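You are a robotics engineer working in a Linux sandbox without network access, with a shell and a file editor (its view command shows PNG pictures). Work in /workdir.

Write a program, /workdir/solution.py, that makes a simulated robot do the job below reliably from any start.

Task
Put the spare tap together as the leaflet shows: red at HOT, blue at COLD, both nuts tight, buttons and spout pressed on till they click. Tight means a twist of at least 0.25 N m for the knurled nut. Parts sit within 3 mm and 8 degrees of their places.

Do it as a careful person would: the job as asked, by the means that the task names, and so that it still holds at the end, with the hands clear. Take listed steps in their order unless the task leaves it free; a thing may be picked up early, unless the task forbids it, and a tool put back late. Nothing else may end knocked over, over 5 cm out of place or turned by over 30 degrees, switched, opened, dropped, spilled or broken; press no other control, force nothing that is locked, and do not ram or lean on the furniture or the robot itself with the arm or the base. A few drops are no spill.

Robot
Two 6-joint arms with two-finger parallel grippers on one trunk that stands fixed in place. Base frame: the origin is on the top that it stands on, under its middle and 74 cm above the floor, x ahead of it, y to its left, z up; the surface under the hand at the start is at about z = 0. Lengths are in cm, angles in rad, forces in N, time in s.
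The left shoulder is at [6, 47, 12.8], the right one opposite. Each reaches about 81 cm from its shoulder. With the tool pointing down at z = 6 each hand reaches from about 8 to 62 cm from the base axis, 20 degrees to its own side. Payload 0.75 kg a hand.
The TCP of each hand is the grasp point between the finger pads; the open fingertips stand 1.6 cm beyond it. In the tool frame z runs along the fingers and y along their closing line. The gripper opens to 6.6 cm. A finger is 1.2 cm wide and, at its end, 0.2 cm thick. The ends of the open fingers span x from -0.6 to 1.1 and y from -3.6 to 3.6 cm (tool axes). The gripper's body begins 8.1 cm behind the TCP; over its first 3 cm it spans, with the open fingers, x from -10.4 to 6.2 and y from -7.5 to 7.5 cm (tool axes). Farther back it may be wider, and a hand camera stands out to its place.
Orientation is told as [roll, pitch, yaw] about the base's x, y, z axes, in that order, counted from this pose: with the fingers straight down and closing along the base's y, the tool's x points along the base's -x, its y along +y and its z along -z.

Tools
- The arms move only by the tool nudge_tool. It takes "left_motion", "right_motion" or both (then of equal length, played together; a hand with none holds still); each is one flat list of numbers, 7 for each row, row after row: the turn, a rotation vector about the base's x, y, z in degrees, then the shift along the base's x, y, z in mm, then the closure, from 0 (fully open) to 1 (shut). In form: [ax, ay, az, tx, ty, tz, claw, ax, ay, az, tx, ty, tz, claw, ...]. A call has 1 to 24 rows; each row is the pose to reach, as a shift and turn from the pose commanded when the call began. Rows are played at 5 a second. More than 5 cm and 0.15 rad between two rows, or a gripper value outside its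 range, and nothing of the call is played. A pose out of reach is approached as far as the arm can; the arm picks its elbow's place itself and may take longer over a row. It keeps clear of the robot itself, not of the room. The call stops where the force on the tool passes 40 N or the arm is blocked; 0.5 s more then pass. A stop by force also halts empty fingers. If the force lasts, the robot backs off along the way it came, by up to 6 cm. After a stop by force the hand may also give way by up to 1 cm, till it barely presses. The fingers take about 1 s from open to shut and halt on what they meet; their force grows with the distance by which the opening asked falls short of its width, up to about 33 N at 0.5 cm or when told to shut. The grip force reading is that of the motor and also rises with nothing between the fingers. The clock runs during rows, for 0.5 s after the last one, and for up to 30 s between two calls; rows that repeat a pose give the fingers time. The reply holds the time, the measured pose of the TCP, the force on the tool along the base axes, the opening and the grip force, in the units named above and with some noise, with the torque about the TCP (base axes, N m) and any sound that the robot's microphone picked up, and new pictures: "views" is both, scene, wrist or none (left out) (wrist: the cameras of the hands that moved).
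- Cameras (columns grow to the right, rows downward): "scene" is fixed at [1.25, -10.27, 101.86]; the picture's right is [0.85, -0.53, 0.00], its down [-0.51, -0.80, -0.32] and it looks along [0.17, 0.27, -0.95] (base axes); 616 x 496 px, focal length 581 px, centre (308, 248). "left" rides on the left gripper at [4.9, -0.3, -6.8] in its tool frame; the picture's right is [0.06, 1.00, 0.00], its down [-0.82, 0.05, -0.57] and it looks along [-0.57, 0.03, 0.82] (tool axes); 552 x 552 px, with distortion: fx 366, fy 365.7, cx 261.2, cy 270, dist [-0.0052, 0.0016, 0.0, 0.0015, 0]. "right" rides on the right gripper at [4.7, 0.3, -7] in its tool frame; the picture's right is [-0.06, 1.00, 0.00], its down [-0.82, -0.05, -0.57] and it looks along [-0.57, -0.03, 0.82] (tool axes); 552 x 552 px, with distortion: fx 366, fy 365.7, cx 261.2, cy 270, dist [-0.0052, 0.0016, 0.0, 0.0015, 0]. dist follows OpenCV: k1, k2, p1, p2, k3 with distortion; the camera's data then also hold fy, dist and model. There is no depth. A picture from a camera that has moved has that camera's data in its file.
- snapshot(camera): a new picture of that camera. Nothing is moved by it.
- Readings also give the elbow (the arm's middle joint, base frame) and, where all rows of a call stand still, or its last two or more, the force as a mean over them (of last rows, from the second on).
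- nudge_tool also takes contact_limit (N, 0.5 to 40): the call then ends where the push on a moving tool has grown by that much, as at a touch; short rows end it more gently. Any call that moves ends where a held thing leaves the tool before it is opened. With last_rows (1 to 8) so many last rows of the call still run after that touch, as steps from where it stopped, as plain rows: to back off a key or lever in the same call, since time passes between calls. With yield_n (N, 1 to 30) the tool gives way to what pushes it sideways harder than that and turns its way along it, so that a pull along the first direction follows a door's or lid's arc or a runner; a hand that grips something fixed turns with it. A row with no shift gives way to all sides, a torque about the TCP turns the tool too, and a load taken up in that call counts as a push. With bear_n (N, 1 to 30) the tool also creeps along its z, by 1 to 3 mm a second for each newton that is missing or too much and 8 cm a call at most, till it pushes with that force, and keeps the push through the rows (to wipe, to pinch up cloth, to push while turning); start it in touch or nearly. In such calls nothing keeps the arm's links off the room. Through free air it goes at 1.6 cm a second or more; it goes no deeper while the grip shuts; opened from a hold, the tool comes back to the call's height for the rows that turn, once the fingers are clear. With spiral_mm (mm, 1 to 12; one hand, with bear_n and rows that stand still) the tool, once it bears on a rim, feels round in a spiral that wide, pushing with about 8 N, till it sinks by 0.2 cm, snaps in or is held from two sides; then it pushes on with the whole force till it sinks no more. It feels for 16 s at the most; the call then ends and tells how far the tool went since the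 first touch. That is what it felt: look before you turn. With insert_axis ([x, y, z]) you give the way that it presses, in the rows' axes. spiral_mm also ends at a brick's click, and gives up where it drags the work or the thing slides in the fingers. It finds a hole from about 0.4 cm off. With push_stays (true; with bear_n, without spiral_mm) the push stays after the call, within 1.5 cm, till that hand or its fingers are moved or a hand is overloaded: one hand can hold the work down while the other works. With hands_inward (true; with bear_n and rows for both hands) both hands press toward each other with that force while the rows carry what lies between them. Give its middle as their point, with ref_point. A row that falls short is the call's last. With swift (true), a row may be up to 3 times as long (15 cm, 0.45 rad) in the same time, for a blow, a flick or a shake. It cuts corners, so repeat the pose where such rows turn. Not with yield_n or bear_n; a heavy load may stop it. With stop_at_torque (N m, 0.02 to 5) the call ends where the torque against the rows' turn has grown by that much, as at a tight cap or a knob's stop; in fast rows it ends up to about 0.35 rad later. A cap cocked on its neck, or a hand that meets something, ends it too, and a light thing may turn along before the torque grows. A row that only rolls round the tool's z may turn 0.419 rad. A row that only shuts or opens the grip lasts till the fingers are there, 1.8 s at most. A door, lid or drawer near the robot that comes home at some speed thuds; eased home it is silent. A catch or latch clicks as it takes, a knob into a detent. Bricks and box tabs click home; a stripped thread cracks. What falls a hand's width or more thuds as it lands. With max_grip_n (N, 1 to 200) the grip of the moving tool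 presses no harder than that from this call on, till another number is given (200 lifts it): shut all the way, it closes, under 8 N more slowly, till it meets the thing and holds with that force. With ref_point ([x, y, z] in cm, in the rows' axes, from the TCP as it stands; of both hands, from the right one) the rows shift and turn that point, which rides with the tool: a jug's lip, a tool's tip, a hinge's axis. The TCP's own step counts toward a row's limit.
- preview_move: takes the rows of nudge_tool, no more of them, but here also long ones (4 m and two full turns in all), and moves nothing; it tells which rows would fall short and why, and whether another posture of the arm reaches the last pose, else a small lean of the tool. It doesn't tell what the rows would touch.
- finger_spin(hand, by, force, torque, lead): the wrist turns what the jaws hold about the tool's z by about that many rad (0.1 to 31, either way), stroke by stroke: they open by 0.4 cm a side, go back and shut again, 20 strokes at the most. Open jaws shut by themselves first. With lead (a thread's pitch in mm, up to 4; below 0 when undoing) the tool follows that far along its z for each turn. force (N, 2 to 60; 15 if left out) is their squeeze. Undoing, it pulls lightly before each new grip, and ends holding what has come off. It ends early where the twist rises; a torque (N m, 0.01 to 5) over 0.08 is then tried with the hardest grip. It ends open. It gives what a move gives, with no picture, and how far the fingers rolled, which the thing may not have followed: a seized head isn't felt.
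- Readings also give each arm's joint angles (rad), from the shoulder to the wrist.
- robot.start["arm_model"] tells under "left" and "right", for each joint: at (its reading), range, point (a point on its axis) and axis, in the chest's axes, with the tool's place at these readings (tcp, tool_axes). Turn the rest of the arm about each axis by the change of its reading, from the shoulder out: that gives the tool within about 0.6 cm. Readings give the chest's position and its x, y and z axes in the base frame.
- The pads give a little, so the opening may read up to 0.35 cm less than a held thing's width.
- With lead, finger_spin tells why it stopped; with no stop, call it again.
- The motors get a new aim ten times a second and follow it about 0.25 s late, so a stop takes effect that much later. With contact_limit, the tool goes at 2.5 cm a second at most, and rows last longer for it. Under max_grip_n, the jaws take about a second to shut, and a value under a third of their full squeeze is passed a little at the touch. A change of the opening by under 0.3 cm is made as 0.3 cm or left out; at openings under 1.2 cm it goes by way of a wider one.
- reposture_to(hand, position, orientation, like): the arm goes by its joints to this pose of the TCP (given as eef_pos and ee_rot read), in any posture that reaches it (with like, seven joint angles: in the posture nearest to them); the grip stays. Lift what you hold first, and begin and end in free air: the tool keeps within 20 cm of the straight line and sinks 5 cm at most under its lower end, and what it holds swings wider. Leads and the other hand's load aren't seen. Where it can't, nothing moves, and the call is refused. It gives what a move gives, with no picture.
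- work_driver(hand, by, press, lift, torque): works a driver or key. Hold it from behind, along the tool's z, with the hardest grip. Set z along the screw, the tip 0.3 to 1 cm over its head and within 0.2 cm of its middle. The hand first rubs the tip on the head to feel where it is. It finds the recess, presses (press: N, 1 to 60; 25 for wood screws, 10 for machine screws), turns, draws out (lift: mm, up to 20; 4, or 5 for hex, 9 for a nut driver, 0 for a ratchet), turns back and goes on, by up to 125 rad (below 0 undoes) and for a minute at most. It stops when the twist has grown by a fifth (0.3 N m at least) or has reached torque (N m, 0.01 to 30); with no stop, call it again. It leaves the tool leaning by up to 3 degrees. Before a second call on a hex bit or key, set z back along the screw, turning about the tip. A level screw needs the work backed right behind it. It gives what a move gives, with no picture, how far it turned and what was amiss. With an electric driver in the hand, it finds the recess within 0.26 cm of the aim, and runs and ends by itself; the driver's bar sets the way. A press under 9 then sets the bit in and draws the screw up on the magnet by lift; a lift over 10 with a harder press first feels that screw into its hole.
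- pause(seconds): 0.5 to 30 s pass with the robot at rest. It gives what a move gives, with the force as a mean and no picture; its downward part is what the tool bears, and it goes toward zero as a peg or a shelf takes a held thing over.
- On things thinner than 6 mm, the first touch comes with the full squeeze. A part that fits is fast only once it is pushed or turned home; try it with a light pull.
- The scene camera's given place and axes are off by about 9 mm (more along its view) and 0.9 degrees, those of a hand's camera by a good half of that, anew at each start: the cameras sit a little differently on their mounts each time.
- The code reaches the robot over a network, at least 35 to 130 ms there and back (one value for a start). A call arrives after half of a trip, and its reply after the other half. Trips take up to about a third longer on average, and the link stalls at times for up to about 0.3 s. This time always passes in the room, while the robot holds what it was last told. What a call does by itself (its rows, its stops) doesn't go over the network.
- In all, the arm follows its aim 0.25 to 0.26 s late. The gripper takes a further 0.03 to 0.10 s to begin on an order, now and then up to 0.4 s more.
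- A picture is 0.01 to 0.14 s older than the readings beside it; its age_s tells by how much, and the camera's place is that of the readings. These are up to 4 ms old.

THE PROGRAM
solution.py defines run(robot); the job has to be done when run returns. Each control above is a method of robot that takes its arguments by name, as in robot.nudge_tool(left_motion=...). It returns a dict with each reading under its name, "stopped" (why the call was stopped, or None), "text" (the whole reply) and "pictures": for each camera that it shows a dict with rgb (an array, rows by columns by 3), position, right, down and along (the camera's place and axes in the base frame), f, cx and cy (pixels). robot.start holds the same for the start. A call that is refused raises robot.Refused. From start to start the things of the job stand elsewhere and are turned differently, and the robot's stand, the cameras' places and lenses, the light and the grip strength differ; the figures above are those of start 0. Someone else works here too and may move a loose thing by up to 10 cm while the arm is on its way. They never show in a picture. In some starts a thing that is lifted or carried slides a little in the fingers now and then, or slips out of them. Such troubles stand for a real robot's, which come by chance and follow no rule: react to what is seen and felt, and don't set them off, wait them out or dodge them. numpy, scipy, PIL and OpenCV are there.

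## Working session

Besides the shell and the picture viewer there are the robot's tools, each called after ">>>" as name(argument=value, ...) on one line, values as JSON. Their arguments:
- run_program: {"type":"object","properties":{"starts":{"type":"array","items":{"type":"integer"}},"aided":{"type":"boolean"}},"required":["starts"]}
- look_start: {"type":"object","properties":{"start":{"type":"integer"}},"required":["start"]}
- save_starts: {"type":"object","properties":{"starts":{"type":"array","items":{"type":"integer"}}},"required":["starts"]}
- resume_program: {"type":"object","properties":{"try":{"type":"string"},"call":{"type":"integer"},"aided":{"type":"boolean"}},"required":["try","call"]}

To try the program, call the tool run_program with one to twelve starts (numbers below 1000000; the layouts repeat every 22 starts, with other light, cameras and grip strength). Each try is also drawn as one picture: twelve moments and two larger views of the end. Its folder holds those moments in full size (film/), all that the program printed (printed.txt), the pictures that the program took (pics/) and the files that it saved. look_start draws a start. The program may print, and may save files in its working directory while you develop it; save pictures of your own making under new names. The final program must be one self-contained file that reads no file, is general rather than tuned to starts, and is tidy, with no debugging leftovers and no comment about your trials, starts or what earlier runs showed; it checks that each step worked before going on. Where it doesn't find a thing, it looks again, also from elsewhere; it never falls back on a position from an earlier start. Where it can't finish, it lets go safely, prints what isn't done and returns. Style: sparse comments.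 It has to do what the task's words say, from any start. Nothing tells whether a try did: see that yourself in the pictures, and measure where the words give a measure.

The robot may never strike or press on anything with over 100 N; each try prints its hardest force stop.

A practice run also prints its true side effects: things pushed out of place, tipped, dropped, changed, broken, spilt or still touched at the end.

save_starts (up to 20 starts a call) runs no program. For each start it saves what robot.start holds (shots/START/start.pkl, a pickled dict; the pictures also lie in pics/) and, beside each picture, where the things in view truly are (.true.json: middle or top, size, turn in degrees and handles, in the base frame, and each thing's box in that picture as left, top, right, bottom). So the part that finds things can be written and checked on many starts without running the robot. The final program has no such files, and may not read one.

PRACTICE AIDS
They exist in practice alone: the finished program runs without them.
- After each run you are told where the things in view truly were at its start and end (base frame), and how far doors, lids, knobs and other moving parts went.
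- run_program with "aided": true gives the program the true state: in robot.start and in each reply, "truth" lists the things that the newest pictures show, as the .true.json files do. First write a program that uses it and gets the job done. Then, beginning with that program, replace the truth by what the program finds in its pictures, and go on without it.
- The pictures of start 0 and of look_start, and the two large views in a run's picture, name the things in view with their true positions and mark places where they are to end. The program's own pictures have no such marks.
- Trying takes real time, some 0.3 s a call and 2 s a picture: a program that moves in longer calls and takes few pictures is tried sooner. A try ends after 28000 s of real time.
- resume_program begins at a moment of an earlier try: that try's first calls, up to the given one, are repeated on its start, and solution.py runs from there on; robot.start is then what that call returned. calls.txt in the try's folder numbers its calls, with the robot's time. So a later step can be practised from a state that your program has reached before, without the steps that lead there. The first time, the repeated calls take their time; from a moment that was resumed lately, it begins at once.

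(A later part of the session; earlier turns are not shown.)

>>> run_program(starts=[13,17,18,25,26,27,28,29], aided=true)

```text
start 13: the program ran to its end; ended at 2035 s after 1168 calls; force stops 0; side effects: none; picture: runs/033_start13/film.png
truly, at the start (base frame, cm): red cartridge middle [9.8, 19.4, 3.2], turned -111.0 degrees; valve cover middle [27.4, 7.3, 1.7], turned -4.0 degrees; square handle middle [31.6, 27.5, 1.1], turned -85.0 degrees; blue cartridge middle [26.0, -2.1, 3.2], turned 6.0 degrees; valve cover middle [44.5, 11.9, 1.7], turned -31.0 degrees; square handle middle [56.3, 38.0, 1.1], turned 111.0 degrees; spout flange middle [19.2, -18.2, 0.7], turned 52.0 degrees; knurled nut middle [11.5, 4.1, 0.8], turned -152.0 degrees; red button middle [18.4, 19.8, 0.6], turned 88.0 degrees; knurled nut middle [23.2, -10.8, 0.8], turned -178.0 degrees; blue button middle [16.2, 31.5, 0.6], turned -104.0 degrees; tap spout middle [40.4, -31.8, 2.1], turned -159.0 degrees; spout stand middle [37.8, -21.7, 1.7], turned -91.0 degrees; cartridge stand middle [21.5, 12.0, 0.7], turned -90.0 degrees; leaflet middle [60.6, 10.0, 13.3], turned -92.0 degrees
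truly, at the end (base frame, cm): valve cover middle [35.1, -5.0, 5.7], turned -90.0 degrees; square handle middle [34.9, -5.0, 8.8], turned -89.0 degrees; valve cover middle [35.0, 14.9, 5.7], turned 180.0 degrees; square handle middle [35.0, 15.1, 8.8], turned -90.0 degrees; spout flange middle [34.9, 5.0, 4.7], turned -90.0 degrees; red button middle [35.0, 15.1, 10.6], turned -46.0 degrees; blue button middle [35.0, -5.0, 10.6], turned 130.0 degrees; tap spout middle [30.0, 5.0, 10.8], turned -90.0 degrees; spout stand middle [37.8, -21.7, 1.7], turned -91.0 degrees

start 17: the program ran to its end; ended at 352 s after 145 calls; force stops 0; side effects: none; picture: runs/033_start17/film.png
truly, at the start (base frame, cm): red cartridge middle [28.2, -1.5, 3.2], turned 127.0 degrees; valve cover middle [29.8, 33.1, 1.7], turned -30.0 degrees; square handle middle [49.5, 21.6, 1.1], turned 62.0 degrees; blue cartridge middle [42.9, 2.6, 3.2], turned 29.0 degrees; valve cover middle [30.7, 21.8, 1.7], turned -94.0 degrees; square handle middle [12.4, 10.9, 1.1], turned 69.0 degrees; spout flange middle [11.8, -20.7, 0.7], turned 40.0 degrees; knurled nut middle [24.2, -7.4, 0.8], turned 15.0 degrees; red button middle [26.0, 11.0, 0.6], turned 105.0 degrees; knurled nut middle [21.9, -21.8, 0.8], turned -147.0 degrees; blue button middle [20.3, 29.9, 0.6], turned -113.0 degrees; tap spout middle [23.6, -34.7, 2.1], turned 15.0 degrees; cartridge stand middle [21.5, 2.0, 0.7], turned -90.0 degrees; spout stand middle [33.8, -35.4, 1.7], turned -93.0 degrees; leaflet middle [61.5, -8.6, 13.3], turned -90.0 degrees
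truly, at the end (base frame, cm): red cartridge middle [25.1, -1.8, 0.8], turned 171.0 degrees; valve cover middle [29.8, 33.1, 1.7], turned -30.0 degrees; square handle middle [49.5, 21.6, 1.1], turned 62.0 degrees; blue cartridge middle [42.9, 2.6, 3.2], turned 29.0 degrees; valve cover middle [30.7, 21.8, 1.7], turned -94.0 degrees; square handle middle [12.4, 10.9, 1.1], turned 69.0 degrees; spout flange middle [11.8, -20.7, 0.7], turned 40.0 degrees; knurled nut middle [11.7, -3.2, 0.8], turned -28.0 degrees; red button middle [26.0, 11.0, 0.6], turned 105.0 degrees; knurled nut middle [21.9, -21.8, 0.8], turned -147.0 degrees; blue button middle [20.3, 29.9, 0.6], turned -113.0 degrees; tap spout middle [23.6, -34.7, 2.1], turned 15.0 degrees; spout stand middle [33.8, -35.4, 1.7], turned -93.0 degrees
Stopped because no grip was found for the red cartridge. Not done: red cartridge at HOT, blue cartridge at COLD, nut at HOT, nut at COLD, cover at HOT, cover at COLD, handle at HOT, handle at COLD, red button at HOT, blue button at COLD, flange, spout

start 18: the program ran to its end; ended at 1623 s after 965 calls; force stops 0; side effects: none; picture: runs/033_start18/film.png
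truly, at the start (base frame, cm): red cartridge middle [44.2, 1.0, 3.2], turned -78.0 degrees; valve cover middle [36.0, 28.2, 1.7], turned -125.0 degrees; square handle middle [34.3, 18.8, 1.1], turned 54.0 degrees; blue cartridge middle [43.5, -14.3, 3.2], turned 120.0 degrees; valve cover middle [44.1, -7.1, 1.7], turned -111.0 degrees; square handle middle [3.4, 12.8, 1.1], turned 11.0 degrees; spout flange middle [8.7, -3.1, 0.7], turned 180.0 degrees; knurled nut middle [25.7, -13.4, 0.8], turned 67.0 degrees; red button middle [27.5, 9.9, 0.6], turned -73.0 degrees; knurled nut middle [16.8, -11.8, 0.8], turned 154.0 degrees; blue button middle [23.3, 18.4, 0.6], turned 179.0 degrees; tap spout middle [43.2, -40.2, 2.1], turned 101.0 degrees; cartridge stand middle [21.5, 2.0, 0.7], turned -90.0 degrees; leaflet middle [59.5, 6.2, 13.3], turned -91.0 degrees; spout stand middle [45.8, -33.4, 1.7], turned -108.0 degrees
truly, at the end (base frame, cm): valve cover middle [35.0, -14.9, 5.7], turned 0.0 degrees; square handle middle [35.1, 5.0, 8.8], turned 0.0 degrees; valve cover middle [35.0, 5.0, 5.7], turned 0.0 degrees; square handle middle [35.1, -15.0, 8.8], turned -90.0 degrees; spout flange middle [35.0, -4.9, 4.7], turned 0.0 degrees; red button middle [35.0, 5.0, 10.6], turned 43.0 degrees; blue button middle [35.0, -15.0, 10.6], turned -152.0 degrees; tap spout middle [30.0, -5.0, 10.8], turned -90.0 degrees; spout stand middle [48.8, -32.2, 1.7], turned -121.0 degrees

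start 25: the program ran to its end; ended at 1636 s after 990 calls; force stops 0; side effects: none; picture: runs/033_start25/film.png
truly, at the start (base frame, cm): red cartridge middle [48.5, -7.0, 3.2], turned -67.0 degrees; valve cover middle [34.4, 22.0, 1.7], turned -40.0 degrees; square handle middle [53.0, 35.1, 1.1], turned 1.0 degrees; blue cartridge middle [9.8, 20.8, 3.2], turned -94.0 degrees; valve cover middle [49.1, 12.1, 1.7], turned 112.0 degrees; square handle middle [21.4, 31.8, 1.1], turned 36.0 degrees; spout flange middle [28.7, -3.5, 0.7], turned 156.0 degrees; knurled nut middle [17.8, 6.3, 0.8], turned -100.0 degrees; red button middle [16.8, 12.6, 0.6], turned -177.0 degrees; knurled nut middle [17.5, -15.8, 0.8], turned -99.0 degrees; blue button middle [35.7, 31.8, 0.6], turned 173.0 degrees; tap spout middle [23.8, -34.7, 2.1], turned 72.0 degrees; cartridge stand middle [26.5, 7.0, 0.7], turned -90.0 degrees; spout stand middle [28.5, -26.3, 1.7], turned -66.0 degrees; leaflet middle [65.5, 2.1, 13.3], turned -88.0 degrees
truly, at the end (base frame, cm): valve cover middle [40.1, -10.0, 5.7], turned -90.0 degrees; square handle middle [40.0, 10.0, 8.8], turned -90.0 degrees; valve cover middle [40.1, 10.0, 5.7], turned 0.0 degrees; square handle middle [40.0, -9.9, 8.8], turned 90.0 degrees; spout flange middle [40.0, 0.0, 4.7], turned 90.0 degrees; red button middle [40.0, 10.0, 10.6], turned -142.0 degrees; blue button middle [40.0, -9.9, 10.6], turned 173.0 degrees; tap spout middle [35.0, 0.0, 10.8], turned -90.0 degrees; spout stand middle [28.5, -26.3, 1.7], turned -66.0 degrees

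start 26: the program ran to its end; ended at 1786 s after 1042 calls; force stops 0; side effects: none; picture: runs/033_start26/film.png
truly, at the start (base frame, cm): red cartridge middle [27.6, 3.3, 3.2], turned -70.0 degrees; valve cover middle [42.4, -3.1, 1.7], turned -90.0 degrees; square handle middle [29.7, 29.6, 1.1], turned 101.0 degrees; blue cartridge middle [19.6, -7.1, 3.2], turned -122.0 degrees; valve cover middle [42.3, 21.4, 1.7], turned -168.0 degrees; square handle middle [8.2, 24.4, 1.1], turned 29.0 degrees; spout flange middle [11.7, -17.9, 0.7], turned 169.0 degrees; knurled nut middle [11.3, -3.3, 0.8], turned 15.0 degrees; red button middle [16.1, 21.3, 0.6], turned -54.0 degrees; knurled nut middle [20.6, -13.3, 0.8], turned -173.0 degrees; blue button middle [21.6, 17.3, 0.6], turned 47.0 degrees; tap spout middle [29.1, -29.0, 2.1], turned 59.0 degrees; cartridge stand middle [21.5, 7.0, 0.7], turned -90.0 degrees; spout stand middle [37.8, -27.0, 1.7], turned -90.0 degrees; leaflet middle [60.0, -0.5, 13.3], turned -94.0 degrees
truly, at the end (base frame, cm): valve cover middle [35.0, -10.0, 5.7], turned -89.0 degrees; square handle middle [35.0, 10.0, 8.8], turned 90.0 degrees; valve cover middle [35.0, 10.0, 5.7], turned 180.0 degrees; square handle middle [35.1, -10.0, 8.8], turned 180.0 degrees; spout flange middle [34.9, 0.1, 4.7], turned 180.0 degrees; red button middle [35.0, 10.0, 10.6], turned 96.0 degrees; blue button middle [35.0, -10.0, 10.6], turned 135.0 degrees; tap spout middle [30.0, 0.0, 10.8], turned -90.0 degrees; spout stand middle [37.8, -27.0, 1.7], turned -90.0 degrees

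start 27: the program ran to its end; ended at 1961 s after 1097 calls; force stops 0; side effects: none; picture: runs/033_start27/film.png
truly, at the start (base frame, cm): red cartridge middle [42.6, 10.0, 3.2], turned 49.0 degrees; valve cover middle [27.7, 30.5, 1.7], turned 95.0 degrees; square handle middle [21.8, 43.4, 1.1], turned 2.0 degrees; blue cartridge middle [28.8, 5.9, 3.2], turned 22.0 degrees; valve cover middle [38.6, 25.1, 1.7], turned 145.0 degrees; square handle middle [41.9, 38.6, 1.1], turned 75.0 degrees; spout flange middle [21.4, -19.8, 0.7], turned -130.0 degrees; knurled nut middle [12.3, 13.7, 0.8], turned -142.0 degrees; red button middle [18.8, 21.8, 0.6], turned 6.0 degrees; knurled nut middle [21.8, -8.8, 0.8], turned 133.0 degrees; blue button middle [13.9, 21.0, 0.6], turned 102.0 degrees; tap spout middle [27.8, -34.7, 2.1], turned 91.0 degrees; cartridge stand middle [21.5, 12.0, 0.7], turned -90.0 degrees; spout stand middle [37.7, -22.0, 1.7], turned -90.0 degrees; leaflet middle [60.4, 6.0, 13.3], turned -87.0 degrees
truly, at the end (base frame, cm): valve cover middle [35.0, -4.9, 5.7], turned -90.0 degrees; square handle middle [35.1, -4.9, 8.8], turned -90.0 degrees; valve cover middle [35.1, 14.9, 5.7], turned 0.0 degrees; square handle middle [35.0, 15.0, 8.8], turned 0.0 degrees; spout flange middle [35.0, 5.0, 4.7], turned 90.0 degrees; red button middle [35.0, 15.0, 10.6], turned 5.0 degrees; blue button middle [35.0, -5.0, 10.6], turned -109.0 degrees; tap spout middle [30.0, 5.0, 10.8], turned -90.0 degrees; spout stand middle [38.0, -22.0, 1.7], turned -90.0 degrees

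start 28: the program ran to its end; ended at 1218 s after 727 calls; force stops 0; side effects: none; picture: runs/033_start28/film.png
truly, at the start (base frame, cm): red cartridge middle [23.1, -11.5, 3.2], turned -98.0 degrees; valve cover middle [34.7, 31.4, 1.7], turned 1.0 degrees; square handle middle [20.9, 27.9, 1.1], turned -109.0 degrees; blue cartridge middle [41.3, 16.2, 3.2], turned -97.0 degrees; valve cover middle [31.5, 41.4, 1.7], turned 63.0 degrees; square handle middle [47.3, 38.6, 1.1], turned 0.0 degrees; spout flange middle [10.3, -17.7, 0.7], turned 72.0 degrees; knurled nut middle [11.5, 5.5, 0.8], turned -146.0 degrees; red button middle [5.3, 19.5, 0.6], turned -131.0 degrees; knurled nut middle [23.2, 7.2, 0.8], turned 129.0 degrees; blue button middle [9.8, 25.4, 0.6], turned -102.0 degrees; tap spout middle [25.6, -21.8, 2.1], turned 83.0 degrees; spout stand middle [32.7, -17.0, 1.7], turned -90.0 degrees; leaflet middle [55.3, 10.4, 13.3], turned -93.0 degrees; cartridge stand middle [16.5, 17.0, 0.7], turned -90.0 degrees
truly, at the end (base frame, cm): valve cover middle [29.9, 20.0, 5.7], turned -90.0 degrees; square handle middle [30.0, 20.0, 8.8], turned -90.0 degrees; valve cover middle [30.0, 0.0, 5.7], turned 0.0 degrees; square handle middle [30.0, 0.0, 8.8], turned 0.0 degrees; spout flange middle [10.3, -17.7, 0.7], turned 72.0 degrees; red button middle [30.0, 19.9, 10.6], turned -97.0 degrees; blue button middle [24.2, -4.0, 1.0], turned 28.0 degrees; tap spout middle [25.6, -21.8, 2.1], turned 83.0 degrees; cartridge stand middle [16.5, 17.0, 0.7], turned -90.0 degrees; spout stand middle [32.7, -17.0, 1.7], turned -90.0 degrees
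Stopped because no grip was found for the blue button. Not done: blue button at COLD, flange, spout

start 29: the program ran to its end; ended at 1362 s after 819 calls; force stops 0; side effects: none; picture: runs/033_start29/film.png
truly, at the start (base frame, cm): red cartridge middle [23.9, -0.1, 3.2], turned -134.0 degrees; valve cover middle [28.9, 33.5, 1.7], turned 13.0 degrees; square handle middle [16.4, 23.1, 1.1], turned -45.0 degrees; blue cartridge middle [38.3, -3.0, 3.2], turned 95.0 degrees; valve cover middle [27.8, 23.3, 1.7], turned 147.0 degrees; spout flange middle [12.5, -28.2, 0.7], turned 173.0 degrees; knurled nut middle [6.7, -8.0, 0.8], turned 68.0 degrees; red button middle [9.2, 6.8, 0.6], turned 95.0 degrees; knurled nut middle [12.7, -15.7, 0.8], turned -131.0 degrees; blue button middle [17.7, 16.4, 0.6], turned 32.0 degrees; tap spout middle [27.6, -35.9, 2.8], turned -78.0 degrees; cartridge stand middle [16.5, 7.0, 0.7], turned -90.0 degrees; spout stand middle [28.7, -29.0, 1.7], turned -76.0 degrees; leaflet middle [54.1, 1.1, 13.3], turned -85.0 degrees
truly, at the end (base frame, cm): valve cover middle [30.1, -10.0, 5.7], turned 90.0 degrees; square handle middle [30.0, 9.9, 8.8], turned -90.0 degrees; valve cover middle [30.1, 9.9, 5.7], turned 90.0 degrees; square handle middle [30.0, -9.9, 8.8], turned 90.0 degrees; spout flange middle [30.1, 0.1, 4.7], turned -180.0 degrees; red button middle [30.0, 10.0, 10.6], turned 35.0 degrees; blue button middle [30.0, -9.9, 10.6], turned 8.0 degrees; tap spout middle [25.0, 0.0, 10.8], turned -90.0 degrees; spout stand middle [28.7, -29.0, 1.7], turned -76.0 degrees
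```

```bash
cd /workdir; python dev/dl.py 033 | cut -c1-420; ls runs/033_start17/an | tail -5; ls runs/033_start28/an | tail -12
```

```text
== /033_start13 
#0 #1
88 blue cartridge chaos: [91 chaos] | 101 blue t72/63 z1.9 e0.6 m1.9 q0.61 flat P(blue inf n=0) P(nut r0>0) P(blue r-54>0) [131 blue cartridge is not where it was] | 139 blue t98/98 z0.8 e0.7 m7.6 q0.90 flat P(blue r90>98) | 169 blue t98/98 z0.8 e0.7 m7.0 q0.87 flat P(blue l54>11) | 201 blue t0/0 z3.2 e0.6 m6.1 q0.90 flat
218 blue cartridge chaos: [221 chaos] | 231 blue t99/98 z0.9 e0.5 m6.1 q0.80 flat P(blue r-62>11) | 270 blue t0/0 z3.2 e0.6 m5.8 q0.90 flat #2 #3 #4 #5 #6
661 handle chaos: [664 chaos] | 671 hand t0/0 z1.1 e0.5 m20.6 q0.95 flat | 687 hand t0/0 z1.2 e0.4 m20.5 q0.93 flat #7
742 handle chaos: [745 chaos] | 754 hand t0/0 z1.1 e0.4 m19.9 q0.95 flat #8
811 red button chaos: [814 chaos] | 824 red  t179/180 z0.5 e0.5 m3.4 q0.90 flat P(red  l-144>101) | 856 red  t86/85 z0.9 e0.6 m3.4 q0.93 flat P(red  l-90>90) | 892 red  t85/85 z1.0 e0.6 m3.5 q0.95 flat P(red  r-54>11) | 928 red  t1/0 z0.6 e0.6 m4.0 q0.95 flat #9 #10 #11 P(spou r75>90)
== /033_start17 Stopped because no grip was found for the red cartridge. Not done: red cartridge at HOT, blue cartridge at COLD, nut at HOT, nut at COLD, cover at HOT, cover at COLD, handle at HOT, handle at COLD, red button at HOT, blue button at COLD, flange, spout

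#0
47 red cartridge chaos: [50 chaos] | 60 red  t100/100 z0.8 e0.3 m7.4 q0.86 flat P(red  inf n=0) P(nut r0>0) P(red  inf n=0) [90 no grip was found for red cartridge] | 97 red  t100/100 z0.8 e0.4 m7.3 q0.85 flat P(red  inf n=0) | 105 red  t100/100 z0.8 e0.4 m7.4 q0.85 flat P(red  inf n=0) | 114 red  t100/100 z0.8 e0.4 m7.8 q0.86 flat P(red  inf n=0) | 124 red  t100/100 z0.8 e0.4 m7.8 q0.84 flat P(red  inf n=0) | 133 re
== /033_start18 
#0
54 red cartridge chaos: [57 chaos] | 68 red  t98/98 z0.8 e0.1 m7.9 q0.92 flat P(red  l-70>11) | 103 red  t0/0 z3.2 e0.3 m6.1 q0.93 flat #1 #2 #3 #4 #5 P(cove l0>0) #6
533 handle chaos: [536 chaos] | 544 hand t0/0 z1.1 e0.3 m20.2 q0.96 flat | 553 hand t0/0 z1.0 e0.3 m20.3 q0.92 flat #7 P(hand l0>0)
643 handle chaos: [646 chaos] | 658 hand t0/0 z1.0 e0.3 m19.6 q0.92 flat
675 handle chaos: [678 chaos] | 688 hand t0/0 z2.5 e0.4 m20.1 q0.95 prop #8 #9 P(blue l0>0) #10 #11
892 spout chaos: [895 chaos] | 904 spou t89/89 z3.5 e0.4 m75.7 q0.89 prop
== /033_start25 
#0 [42 red cartridge is not where it was] [55 fingers did not get round red cartridge] P(red  r0>0) #1 P(blue l0>0) #2 [180 nut is not where it was] [196 fingers did not get round nut] #3
353 nut chaos: [356 chaos] | 365 nut t0/0 z0.9 e0.3 m11.2 q0.93 flat [379 fingers did not get round nut] #4 #5 P(cove l0>0) #6 #7 P(hand l0>0) #8 #9 P(blue l0>0) #10 [847 arm was stopped] | 858 flan t0/0 z0.8 e0.2 m23.9 q0.93 flat #11 P(spou r90>90)
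== /033_start26 
#0 #1
95 blue cartridge chaos: [98 chaos] | 107 blue t98/98 z0.8 e0.3 m7.3 q0.88 flat P(blue l54>11) | 143 blue t0/0 z3.2 e0.3 m6.0 q0.90 flat #2 #3 #4 #5 [446 cover is not where it was]
466 cover chaos: [469 chaos] | 489 cove t90/90 z2.7 e0.3 m28.0 q0.92 flat P(cove l46>11) | 527 cove t0/0 z1.7 e0.3 m33.5 q0.94 flat
543 cover chaos: [546 chaos] | 555 cove t180/180 z1.7 e0.3 m33.9 q0.95 flat P(cove r-144>90) | 586 cove t90/90 z2.6 e0.2 m30.0 q0.91 flat P(cove r-54>0) | 620 cove t0/0 z1.7 e0.2 m34.1 q0.93 flat #6 #7 #8
802 red button chaos: [805 chaos] | 814 red  t1/0 z0.6 e0.4 m3.7 q0.89 flat #9 #10 #11 P(spou r90>90)
== /033_start27 
#0 #1 #2
130 nut chaos: [133 chaos] | 141 nut t0/0 z0.8 e0.3 m11.2 q0.93 flat | 152 nut t0/0 z0.8 e0.3 m10.9 q0.91 flat #3 #4 #5 [426 cover is not where it was]
443 cover chaos: [446 chaos] | 461 cove t179/180 z1.7 e0.2 m30.0 q0.87 flat P(cove l-144>90) [476 cover has moved in fingers] | 498 cove t90/90 z2.6 e0.4 m24.2 q0.84 flat P(cove r90>90) | 528 cove t90/90 z2.6 e0.4 m29.2 q0.85 flat P(cove r38>0) | 558 cove t0/0 z1.6 e0.3 m35.1 q0.97 flat #6
626 handle chaos: [629 chaos] | 637 hand t0/0 z1.1 e0.2 m17.7 q0.93 flat | 646 hand t0/0 z1.1 e0.3 m15.5 q0.92 flat #7
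696 handle chaos: [699 chaos] | 708 hand t180/180 z1.1 e0.3 m18.0 q0.87 flat P(hand l-144>90) | 739 hand t90/90 z2.2 e0.3 m14.1 q0.87 flat P(hand r38>0) | 776 hand t0/0 z1.0 e0.3 m19.5 q0.95 flat #8 #9
863 blue button chaos: [866 chaos] | 875 blue t1/0 z0.6 e0.3 m3.4 q0.92 flat
887 blue button chaos: [890 chaos] | 900 blue t1/0 z0.5 e0.2 m3.5 q0.94 flat #10 #11 P(spou r90>90)
997 spout chaos: [1000 chaos] | 1010 spou t89/89 z2.2 e0.3 m71.1 q0.93 flat P(spou r90>90) | 1045 spou t89/89 z2.2 e0.3 m69.5 q0.87 flat
== /033_start28 Stopped because no grip was found for the blue button. Not done: blue button at COLD, flange, spout

#0 #1 #2 #3 #4 #5 #6 #7 #8 #9
568 blue button chaos: [571 chaos] | 581 blue t90/90 z0.9 e0.5 m2.9 q0.94 flat P(blue l-90>90) | 616 blue t91/90 z1.0 e0.2 m2.9 q0.92 flat P(blue r-54>11) | 652 blue t1/0 z0.7 e0.2 m3.7 q0.94 flat
667 blue button chaos: [670 chaos] | 679 blue t90/90 z1.0 e0.3 m2.4 q0.88 flat P(blue inf n=0) [681 no grip was found for blue button] | 688 blue t90/90 z1.0 e0.3 m2.5 q0.89 flat P(blue inf n=0) | 697 blue t90/90 z1.0 e0.3 m2.8 q0.91 flat P(blue inf n=0) | 706 blue t91/90 z1.0 e0.3 m2.5 q0.90 flat P(blue inf n=0) | 715 blue t90/90 z1.0 e0.3 m2.3 q0.88 flat P(blue inf n=0) | 724 blue t90/90 z1.0 e0.3 m2.9 q0.93 flat P
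== /033_start29 
#0 #1 #2
143 nut chaos: [146 chaos] | 156 nut t0/0 z0.9 e0.6 m11.6 q0.92 flat | 165 nut t177/180 z0.8 e0.6 m9.2 q0.82 flat P(nut r144>101) | 200 nut t90/90 z2.1 e0.5 m10.9 q0.95 flat P(nut r-90>90) | 233 nut t90/90 z2.1 e0.4 m12.1 q0.93 flat P(nut l-54>11) | 266 nut t0/0 z0.9 e0.5 m11.4 q0.95 flat #3 #4 #5 #6 #7 #8 #9 #10 #11
0135.jpg
0138.jpg
0140.jpg
0142.jpg
0144.jpg
0702.jpg
0704.jpg
0706.jpg
0708.jpg
0711.jpg
0713.jpg
0715.jpg
0717.jpg
0719.jpg
0722.jpg
0724.jpg
0726.jpg
```

```bash
cd /workdir; p() { awk -v a=$2 -v b=$3 '{n=($1=="~")?$2:$1} n>=a && n<=b' runs/$1/log.txt | grep -v "^~.*try\|^~.*pose" | cut -c1-210; }; p 033_start25 38 56 | grep -v "saw\|no fit"; echo; p 033_start25 178 197 | grep -v "saw\|no fit"
```

```text
~ 39 left LOOK [46.58 23.52 25.44]
 39 new cover [48.82 12.54  1.65] yaw 23 tilt 0 q 0.89 trust 0.75
 39 CHECKPOINT 0
 39 plan red cartridge [48.5  -6.59  3.13] 16 28 cost 6.2 ('left', 26, array([39.76, 10.28,  4.48]), 0, True, False)
~ 39 left route [0, np.int32(1)] leeway 0 0 [46.2  -2.36 13.07]
~ 42 left LOOK [46.03 -2.24 12.25]
 42 remove red cartridge [48.49 -6.61  3.13]
 42 new red cartridge [48.49 -6.61  3.13] yaw 114 tilt 0 q 0.78 trust 0.78
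 42 TROUBLE the red cartridge is not where it was
 42 plan red cartridge [48.49 -6.61  3.13] 17 28 cost 6.3 ('left', 26, array([39.77, 10.3 ,  4.48]), 0, True, False)
~ 42 left route [0, np.int32(1)] leeway 0 0 [46.56 -2.2  13.06]
~ 44 left LOOK [46.7  -2.13 13.34]
~ 46 left LOOK [47.8  -4.68  8.05]
~ 47 left adjust [-1.46  0.68 -5.04  0.65  0.47  0.13] want [ 0.    6.7   0.   -2.85  6.01 -1.09] got [ -2.86  12.17 -10.1    1.25  10.59  -8.59] lag [ 1.29 16.79 -2.74  5.71  1.9   1.11] [ 1.2 -1.2  1.7]
~ 48 left adjust [ 0.55  1.15  0.18  0.14 -0.15 -0.05] want [0.   0.   0.   6.2  2.52 0.  ] got [-1.11  5.81 -9.84 11.44 11.92 -2.64] lag [  0.18  22.6  -12.58   4.1    9.46  -1.53] [-6.5  8.  -0.7]
~ 50 left adjust [ 0.48  1.45 -7.98  0.33  0.3  -0.01] want [  0.     0.    23.93   5.52 -17.54   0.  ] got [  0.57   6.97  43.87  -2.31 -30.39   3.83] lag [ 1.94 30.27  3.2  -5.83  0.77  1.14] [-0.6  0.8 -0.7]
~ 51 left adjust [ 2.2  -1.04 11.13 -0.52 -0.49 -0.1 ] want [  0.     0.   -33.78   6.84  22.04  -3.78] got [ -0.42  -1.32 -38.96  10.3   29.71  -1.9 ] lag [ 1.51 28.94 -1.15  0.76  7.59  4.6 ] [ 2.2 -2.6  0.1]
~ 52 left adjust [ 0.06 -0.54 -2.04 -0.42  0.32  0.06] want [ 0.    0.    7.61 -2.35 -9.54 -2.89] got [ -0.07  -4.06  19.51  -0.34 -17.19  -9.71] lag [ 1.44 24.88  4.8   6.48  1.72 -2.98] [-2.5  1.9 -0.2]
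~ 53 left adjust [-0.06 -0.57  1.26 -0.24  0.13 -0.57] want [ 0.    0.   -2.79 -2.31  0.    7.36] got [-1.26  0.62 -1.29 -4.69 -0.07  5.22] lag [ 0.18 25.5   8.24  3.29  1.65 -8.18] [-3.8  4.5 -0.7]
~ 54 left adjust [ 1.18  0.7   1.04 -0.09  0.08 -0.23] want [ 0.    0.   -3.63  7.04  2.35  0.  ] got [ 0.43  5.13  5.59  5.32 -3.33  7.54] lag [ 0.62 30.63 16.85 -2.5  -4.6  -0.64] [ 7.  -7.3  0.5]
~ 55 left adjust [ 0.75 -0.85  6.57 -0.68  0.2   0.11] want [  0.     0.   -19.66   0.    13.13  -7.98] got [  0.14 -10.02 -19.     1.78  16.84   0.91] lag [ 0.76 20.6  13.82 -0.73  1.39  7.68] [-5.1  7.3 -1.4]
 55 pick red cartridge left [ 2.69 -0.13 -5.51  0.59  0.1   0.59] [-5.1  7.3 -1.4]
 55 TROUBLE the fingers did not get round the red cartridge
 56 plan red cartridge [48.49 -6.57  3.13] 17 28 cost 6.7 ('right', 0, array([16.5, -3. ,  0. ]), 0, False, False)
~ 56 left route [0, np.int32(1)] leeway 0 0 [22.43 49.97 26.03]

~ 178 left LOOK [17.95  5.79 11.11]
~ 180 left LOOK [17.86  6.08  4.01]
 180 remove nut [17.62  6.33  0.8 ]
 180 TROUBLE the nut is not where it was
 180 plan nut [ 17.54 -15.69   0.81] 86 84 cost 3.2 ('left', -16, array([39.77, 10.37,  5.37]), 0, True, False)
~ 180 left route [0, np.int32(1)] leeway 0 0 [ 17.46 -13.21  10.75]
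~ 182 left LOOK [ 17.44 -12.91  10.69]
~ 184 left LOOK [ 17.68 -15.08   4.21]
~ 185 left adjust [-1.93 -0.22 -1.11  0.2  -0.14  0.42] want [ -4.86   1.55   0.     6.2    0.   -12.44] got [ -1.08  12.88 -19.22   0.46   6.29  -1.43] lag [ 6.26  9.16 14.38 -8.63  0.44 11.88] [-2.9 12.5 -1.6
~ 186 left adjust [-1.65  1.59  0.58  0.21 -0.14  0.42] want [ -3.82   0.    -3.41   6.06  12.34 -11.66] got [ -2.57   5.78 -20.44   4.92  20.15 -12.16] lag [ 5.62 14.94 16.67 -7.47 -7.95  6.98] [-0.6  4.6 -0.5
~ 187 left adjust [-0.88  1.54 -1.87 -0.14 -0.12 -0.03] want [ 0.    0.    0.   -2.65  7.78  1.78] got [  0.23  -0.34 -15.77  -3.42  26.89   1.98] lag [ 5.85 14.6   0.9  -0.53  8.05  2.13] [-2.1 12.4 -2. ]
~ 188 left adjust [ 0.13 -0.35 -6.27 -0.71 -0.4   0.13] want [  0.     0.    20.87   0.   -23.95   0.  ] got [ -1.91   0.71   9.8    0.78 -19.78  -1.89] lag [ 3.94 15.31 -5.33  0.25 11.97  0.24] [ 0.1 -4.7  1.9
~ 189 left adjust [ 0.76  1.66 -3.41 -0.19 -0.28  0.08] want [ 0.    0.    9.96  5.16 -3.71 -1.31] got [  0.26   2.57  24.62   7.82 -17.54   2.46] lag [ 4.2  17.88 13.77 -4.69 -3.52 11.04] [ 1.4 -4.1  0.4]
~ 191 left adjust [-1.23  1.56 -6.52  0.6   0.12 -0.35] want [ 0.    9.78  0.   -4.73  3.33  7.3 ] got [-0.8   5.21  5.99 -3.85 -3.44  1.24] lag [  2.76   1.75  18.51   1.87 -10.87  -2.32] [-0.2  2.4  0.8]
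~ 192 left adjust [ 0.26  0.53 -1.29  0.2  -0.16 -0.27] want [0.   1.86 0.   1.73 1.31 4.64] got [-0.2   6.79 -3.77 -0.93  6.18  5.22] lag [ 2.56  7.84 14.73 -8.02 -5.39  0.69] [-2.  11.  -0.2]
~ 193 left adjust [ 0.81 -0.61  2.03 -0.3  -0.24  0.04] want [ 0.    0.   -6.25  3.51  3.24  0.  ] got [ -0.11   1.75 -16.23   8.71  10.91  -1.94] lag [ 2.45  9.59 15.11 -1.75  1.17 -1.25] [-0.3  6.3  0. ]
~ 194 left adjust [-1.04  0.34 -1.93 -0.19  0.26  0.01] want [ 0.    3.07  0.   -4.84  0.    0.  ] got [ -1.29  11.98 -15.29  -1.93   7.75  -0.49] lag [ 1.16 15.13 -0.18  5.57  8.93 -1.74] [-3.3 12.7 -1.1]
~ 195 left adjust [ 0.1   1.    0.73 -0.42  0.09  0.07] want [ 0.    0.   -3.37  1.38  8.07 -2.26] got [ 0.48 -0.37 -0.67 -2.1   1.57 -5.48] lag [ 1.64 14.75 21.81 -6.   -8.4   3.85] [-0.8  6.7 -0.9]
~ 196 left adjust [ 0.25  0.9   0.32 -0.42 -0.12 -0.27] want [ 0.    0.   -1.88  1.96  5.86  4.04] got [ -0.45   0.4  -20.92   7.82  17.06   1.  ] lag [ 1.2  15.16  1.68  1.12  5.41 -4.03] [-1.8 13.  -1.1]
 196 pick nut left [-3.42  1.04 -5.1  -0.4   0.3  -0.01] [-1.8 13.  -1.1]
 196 TROUBLE the fingers did not get round the nut
 197 plan nut [ 17.52 -15.68   0.81] 86 84 cost 3.4 ('left', -16, array([39.77, 10.37,  5.36]), 0, True, False)
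~ 197 left route [0, np.int32(1)] leeway 0 0 [ 16.21 -13.58  10.75]
```

```bash
cd /workdir; p() { awk -v a=$2 -v b=$3 '{n=($1=="~")?$2:$1} n>=a && n<=b' runs/$1/log.txt | cut -c1-210; }; p 033_start25 178 180; p 033_start26 444 446; p 033_start27 424 426; python - <<'E'
import cv2,numpy as np
a=[cv2.imread('/workdir/runs/%s/an/%04d.jpg'%x) for x in (('033_start25',178),('033_start25',180),('033_start26',446),('033_start27',426),('033_start17',140),('033_start28',724))]
cv2.imwrite('/workdir/pics/m1.png',np.vstack([np.hstack(a[:3]),np.hstack(a[3:])]))
E
```

```text
~ 178 left LOOK [17.95  5.79 11.11]
~ 178   saw deck q 0.80 n 44 chi 0 d 30 [-0.11 -0.38  0.08 -0.06  0.01 -0.04]
~ 178   saw nut q 0.90 n 64 chi 1 d 18 [ 0.27  0.3  -0.5  -0.1  -0.03 -0.31]
~ 178   saw cartridge stand q 0.99 n 78 chi 1 d 21 [ 0.03 -0.19 -0.24  0.32  0.17 -0.04]
~ 178   saw flange q 0.79 n 52 chi 3 d 25 [-0.38 -0.9   0.06 -0.09 -0.09  0.02]
~ 178   no fit nut vis 0.35 bare 0.00 q 0.87 n 11 d 31
~ 178   saw blue cartridge q 0.91 n 17 chi 0 d 33 [-0.04 -0.01  0.24 -0.06 -0.07  0.  ]
~ 178   saw spout stand q 0.95 n 53 chi 0 d 42 [-0.46  0.14 -0.34  0.04 -0.11 -0.04]
~ 178   saw spout q 0.88 n 24 chi 3 d 48 [-0.35  0.79 -0.57  0.63  0.19 -0.57]
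~ 180 left LOOK [17.86  6.08  4.01]
 180   no fit nut vis 1.00 bare 1.00 q 0.00 n 0 d 11
 180 remove nut [17.62  6.33  0.8 ]
~ 180   saw cartridge stand q 0.97 n 34 chi 1 d 15 [ 0.08 -0.56  0.06  0.03 -0.   -0.16]
~ 180   saw flange q 0.91 n 75 chi 5 d 22 [ 0.22  1.71  1.1  -0.59  0.05  0.03]
~ 180   no fit nut vis 0.35 bare 0.00 q 0.93 n 13 d 28
 180 TROUBLE the nut is not where it was
 180 plan nut [ 17.54 -15.69   0.81] 86 84 cost 3.2 ('left', -16, array([39.77, 10.37,  5.37]), 0, True, False)
~ 180 left route [0, np.int32(1)] leeway 0 0 [ 17.46 -13.21  10.75]
~ 444 right LOOK [41.65 -3.04 11.93]
~ 444   saw deck q 0.82 n 147 chi 1 d 19 [-0.09 -0.15  0.12  0.01 -0.03 -0.2 ]
~ 444   saw cover q 0.66 n 69 chi 1 d 18 [-0.23  0.06  0.11 -0.   -0.1   0.04]
~ 444   saw nut q 0.89 n 13 chi 0 d 18 [-0.01  0.03  0.05 -0.02  0.02 -0.  ]
~ 444   saw cartridge stand q 0.76 n 40 chi 1 d 33 [-0.19 -0.21 -0.38 -0.08  0.07  0.21]
~ 444   saw flange q 0.88 n 30 chi 1 d 42 [-0.19  0.58  0.4   0.07  0.13  1.06]
~ 444     try cover merit 24.4 q 0.67 vis 1.00 bare 0.00 tilt 0
~ 444     try flange merit 9.1 q 0.18 vis 1.00 bare 0.00 tilt 0
~ 444     try handle merit 11.7 q 0.37 vis 1.00 bare 0.00 tilt 0
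~ 444     try cover merit 26.8 q 0.67 vis 1.00 bare 0.00 tilt 0
~ 446 right LOOK [41.87 -2.72  5.3 ]
~ 446   saw deck q 0.87 n 114 chi 0 d 15 [ 0.25 -0.11  0.23 -0.   -0.05  0.01]
 446   no fit cover vis 1.00 bare 0.44 q 0.03 n 5 d 11
~ 446   saw nut q 0.95 n 30 chi 0 d 15 [0.1  0.   0.07 0.1  0.02 0.02]
~ 446   saw cartridge stand q 0.94 n 21 chi 0 d 30 [ 0.13  0.1  -0.07 -0.01  0.02 -0.02]
~ 446   no fit flange vis 0.33 bare 0.00 q 0.77 n 12 d 40
~ 446     try cover merit 33.9 q 0.95 vis 0.39 bare 0.00 tilt 0
~ 446     try spout merit 10.5 q 0.26 vis 0.03 bare 0.00 tilt 90
~ 446     try handle merit 15.4 q 0.40 vis 0.88 bare 0.00 tilt 0
~ 446     try spout merit 5.4 q 0.09 vis 0.49 bare 0.29 tilt 35
~ 446     try cover merit -14.5 q 0.03 vis 1.00 bare 0.40 tilt 0
 446 remove cover [42.18 -2.78  1.65]
 446 TROUBLE the cover is not where it was
~ 424 left LOOK [30.92 30.89 11.62]
~ 424   saw cover q 0.99 n 104 chi 1 d 18 [ 0.45 -0.15  0.58  0.02  0.03  0.04]
~ 424   no fit handle vis 0.31 bare 0.00 q 0.78 n 20 d 23
~ 424   saw handle q 0.97 n 56 chi 1 d 24 [-0.03 -0.32  0.25 -0.   -0.05 -0.09]
~ 424   no fit leaflet vis 0.25 bare 0.00 q 0.37 n 5 d 41
~ 424     try cover merit 43.3 q 0.99 vis 1.00 bare 0.00 tilt 0
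~ 424     try flange merit 17.6 q 0.42 vis 1.00 bare 0.00 tilt 0
~ 424     try handle merit 12.5 q 0.40 vis 1.00 bare 0.00 tilt 0
~ 424     try cover merit 47.6 q 0.99 vis 1.00 bare 0.00 tilt 0
~ 426 left LOOK [29.38 30.77  5.81]
 426   no fit cover vis 1.00 bare 1.00 q 0.00 n 0 d 12
 426 remove cover [27.82 30.75  1.66]
~ 426   saw handle q 0.97 n 49 chi 2 d 22 [ 0.11 -0.32  0.72 -0.04 -0.16 -0.05]
~ 426     try cover merit 7.9 q 0.87 vis 0.17 bare 0.00 tilt 0
~ 426     try handle merit 4.9 q 0.57 vis 0.31 bare 0.00 tilt 0
~ 426     try flange merit 4.8 q 0.58 vis 0.17 bare 0.00 tilt 0
~ 426     try nut merit 3.7 q 0.50 vis 0.48 bare 0.00 tilt 0
 426 TROUBLE the cover is not where it was
~ 426 left route [0, np.int32(1)] leeway 0 0 [30.4  37.15 22.2 ]
```

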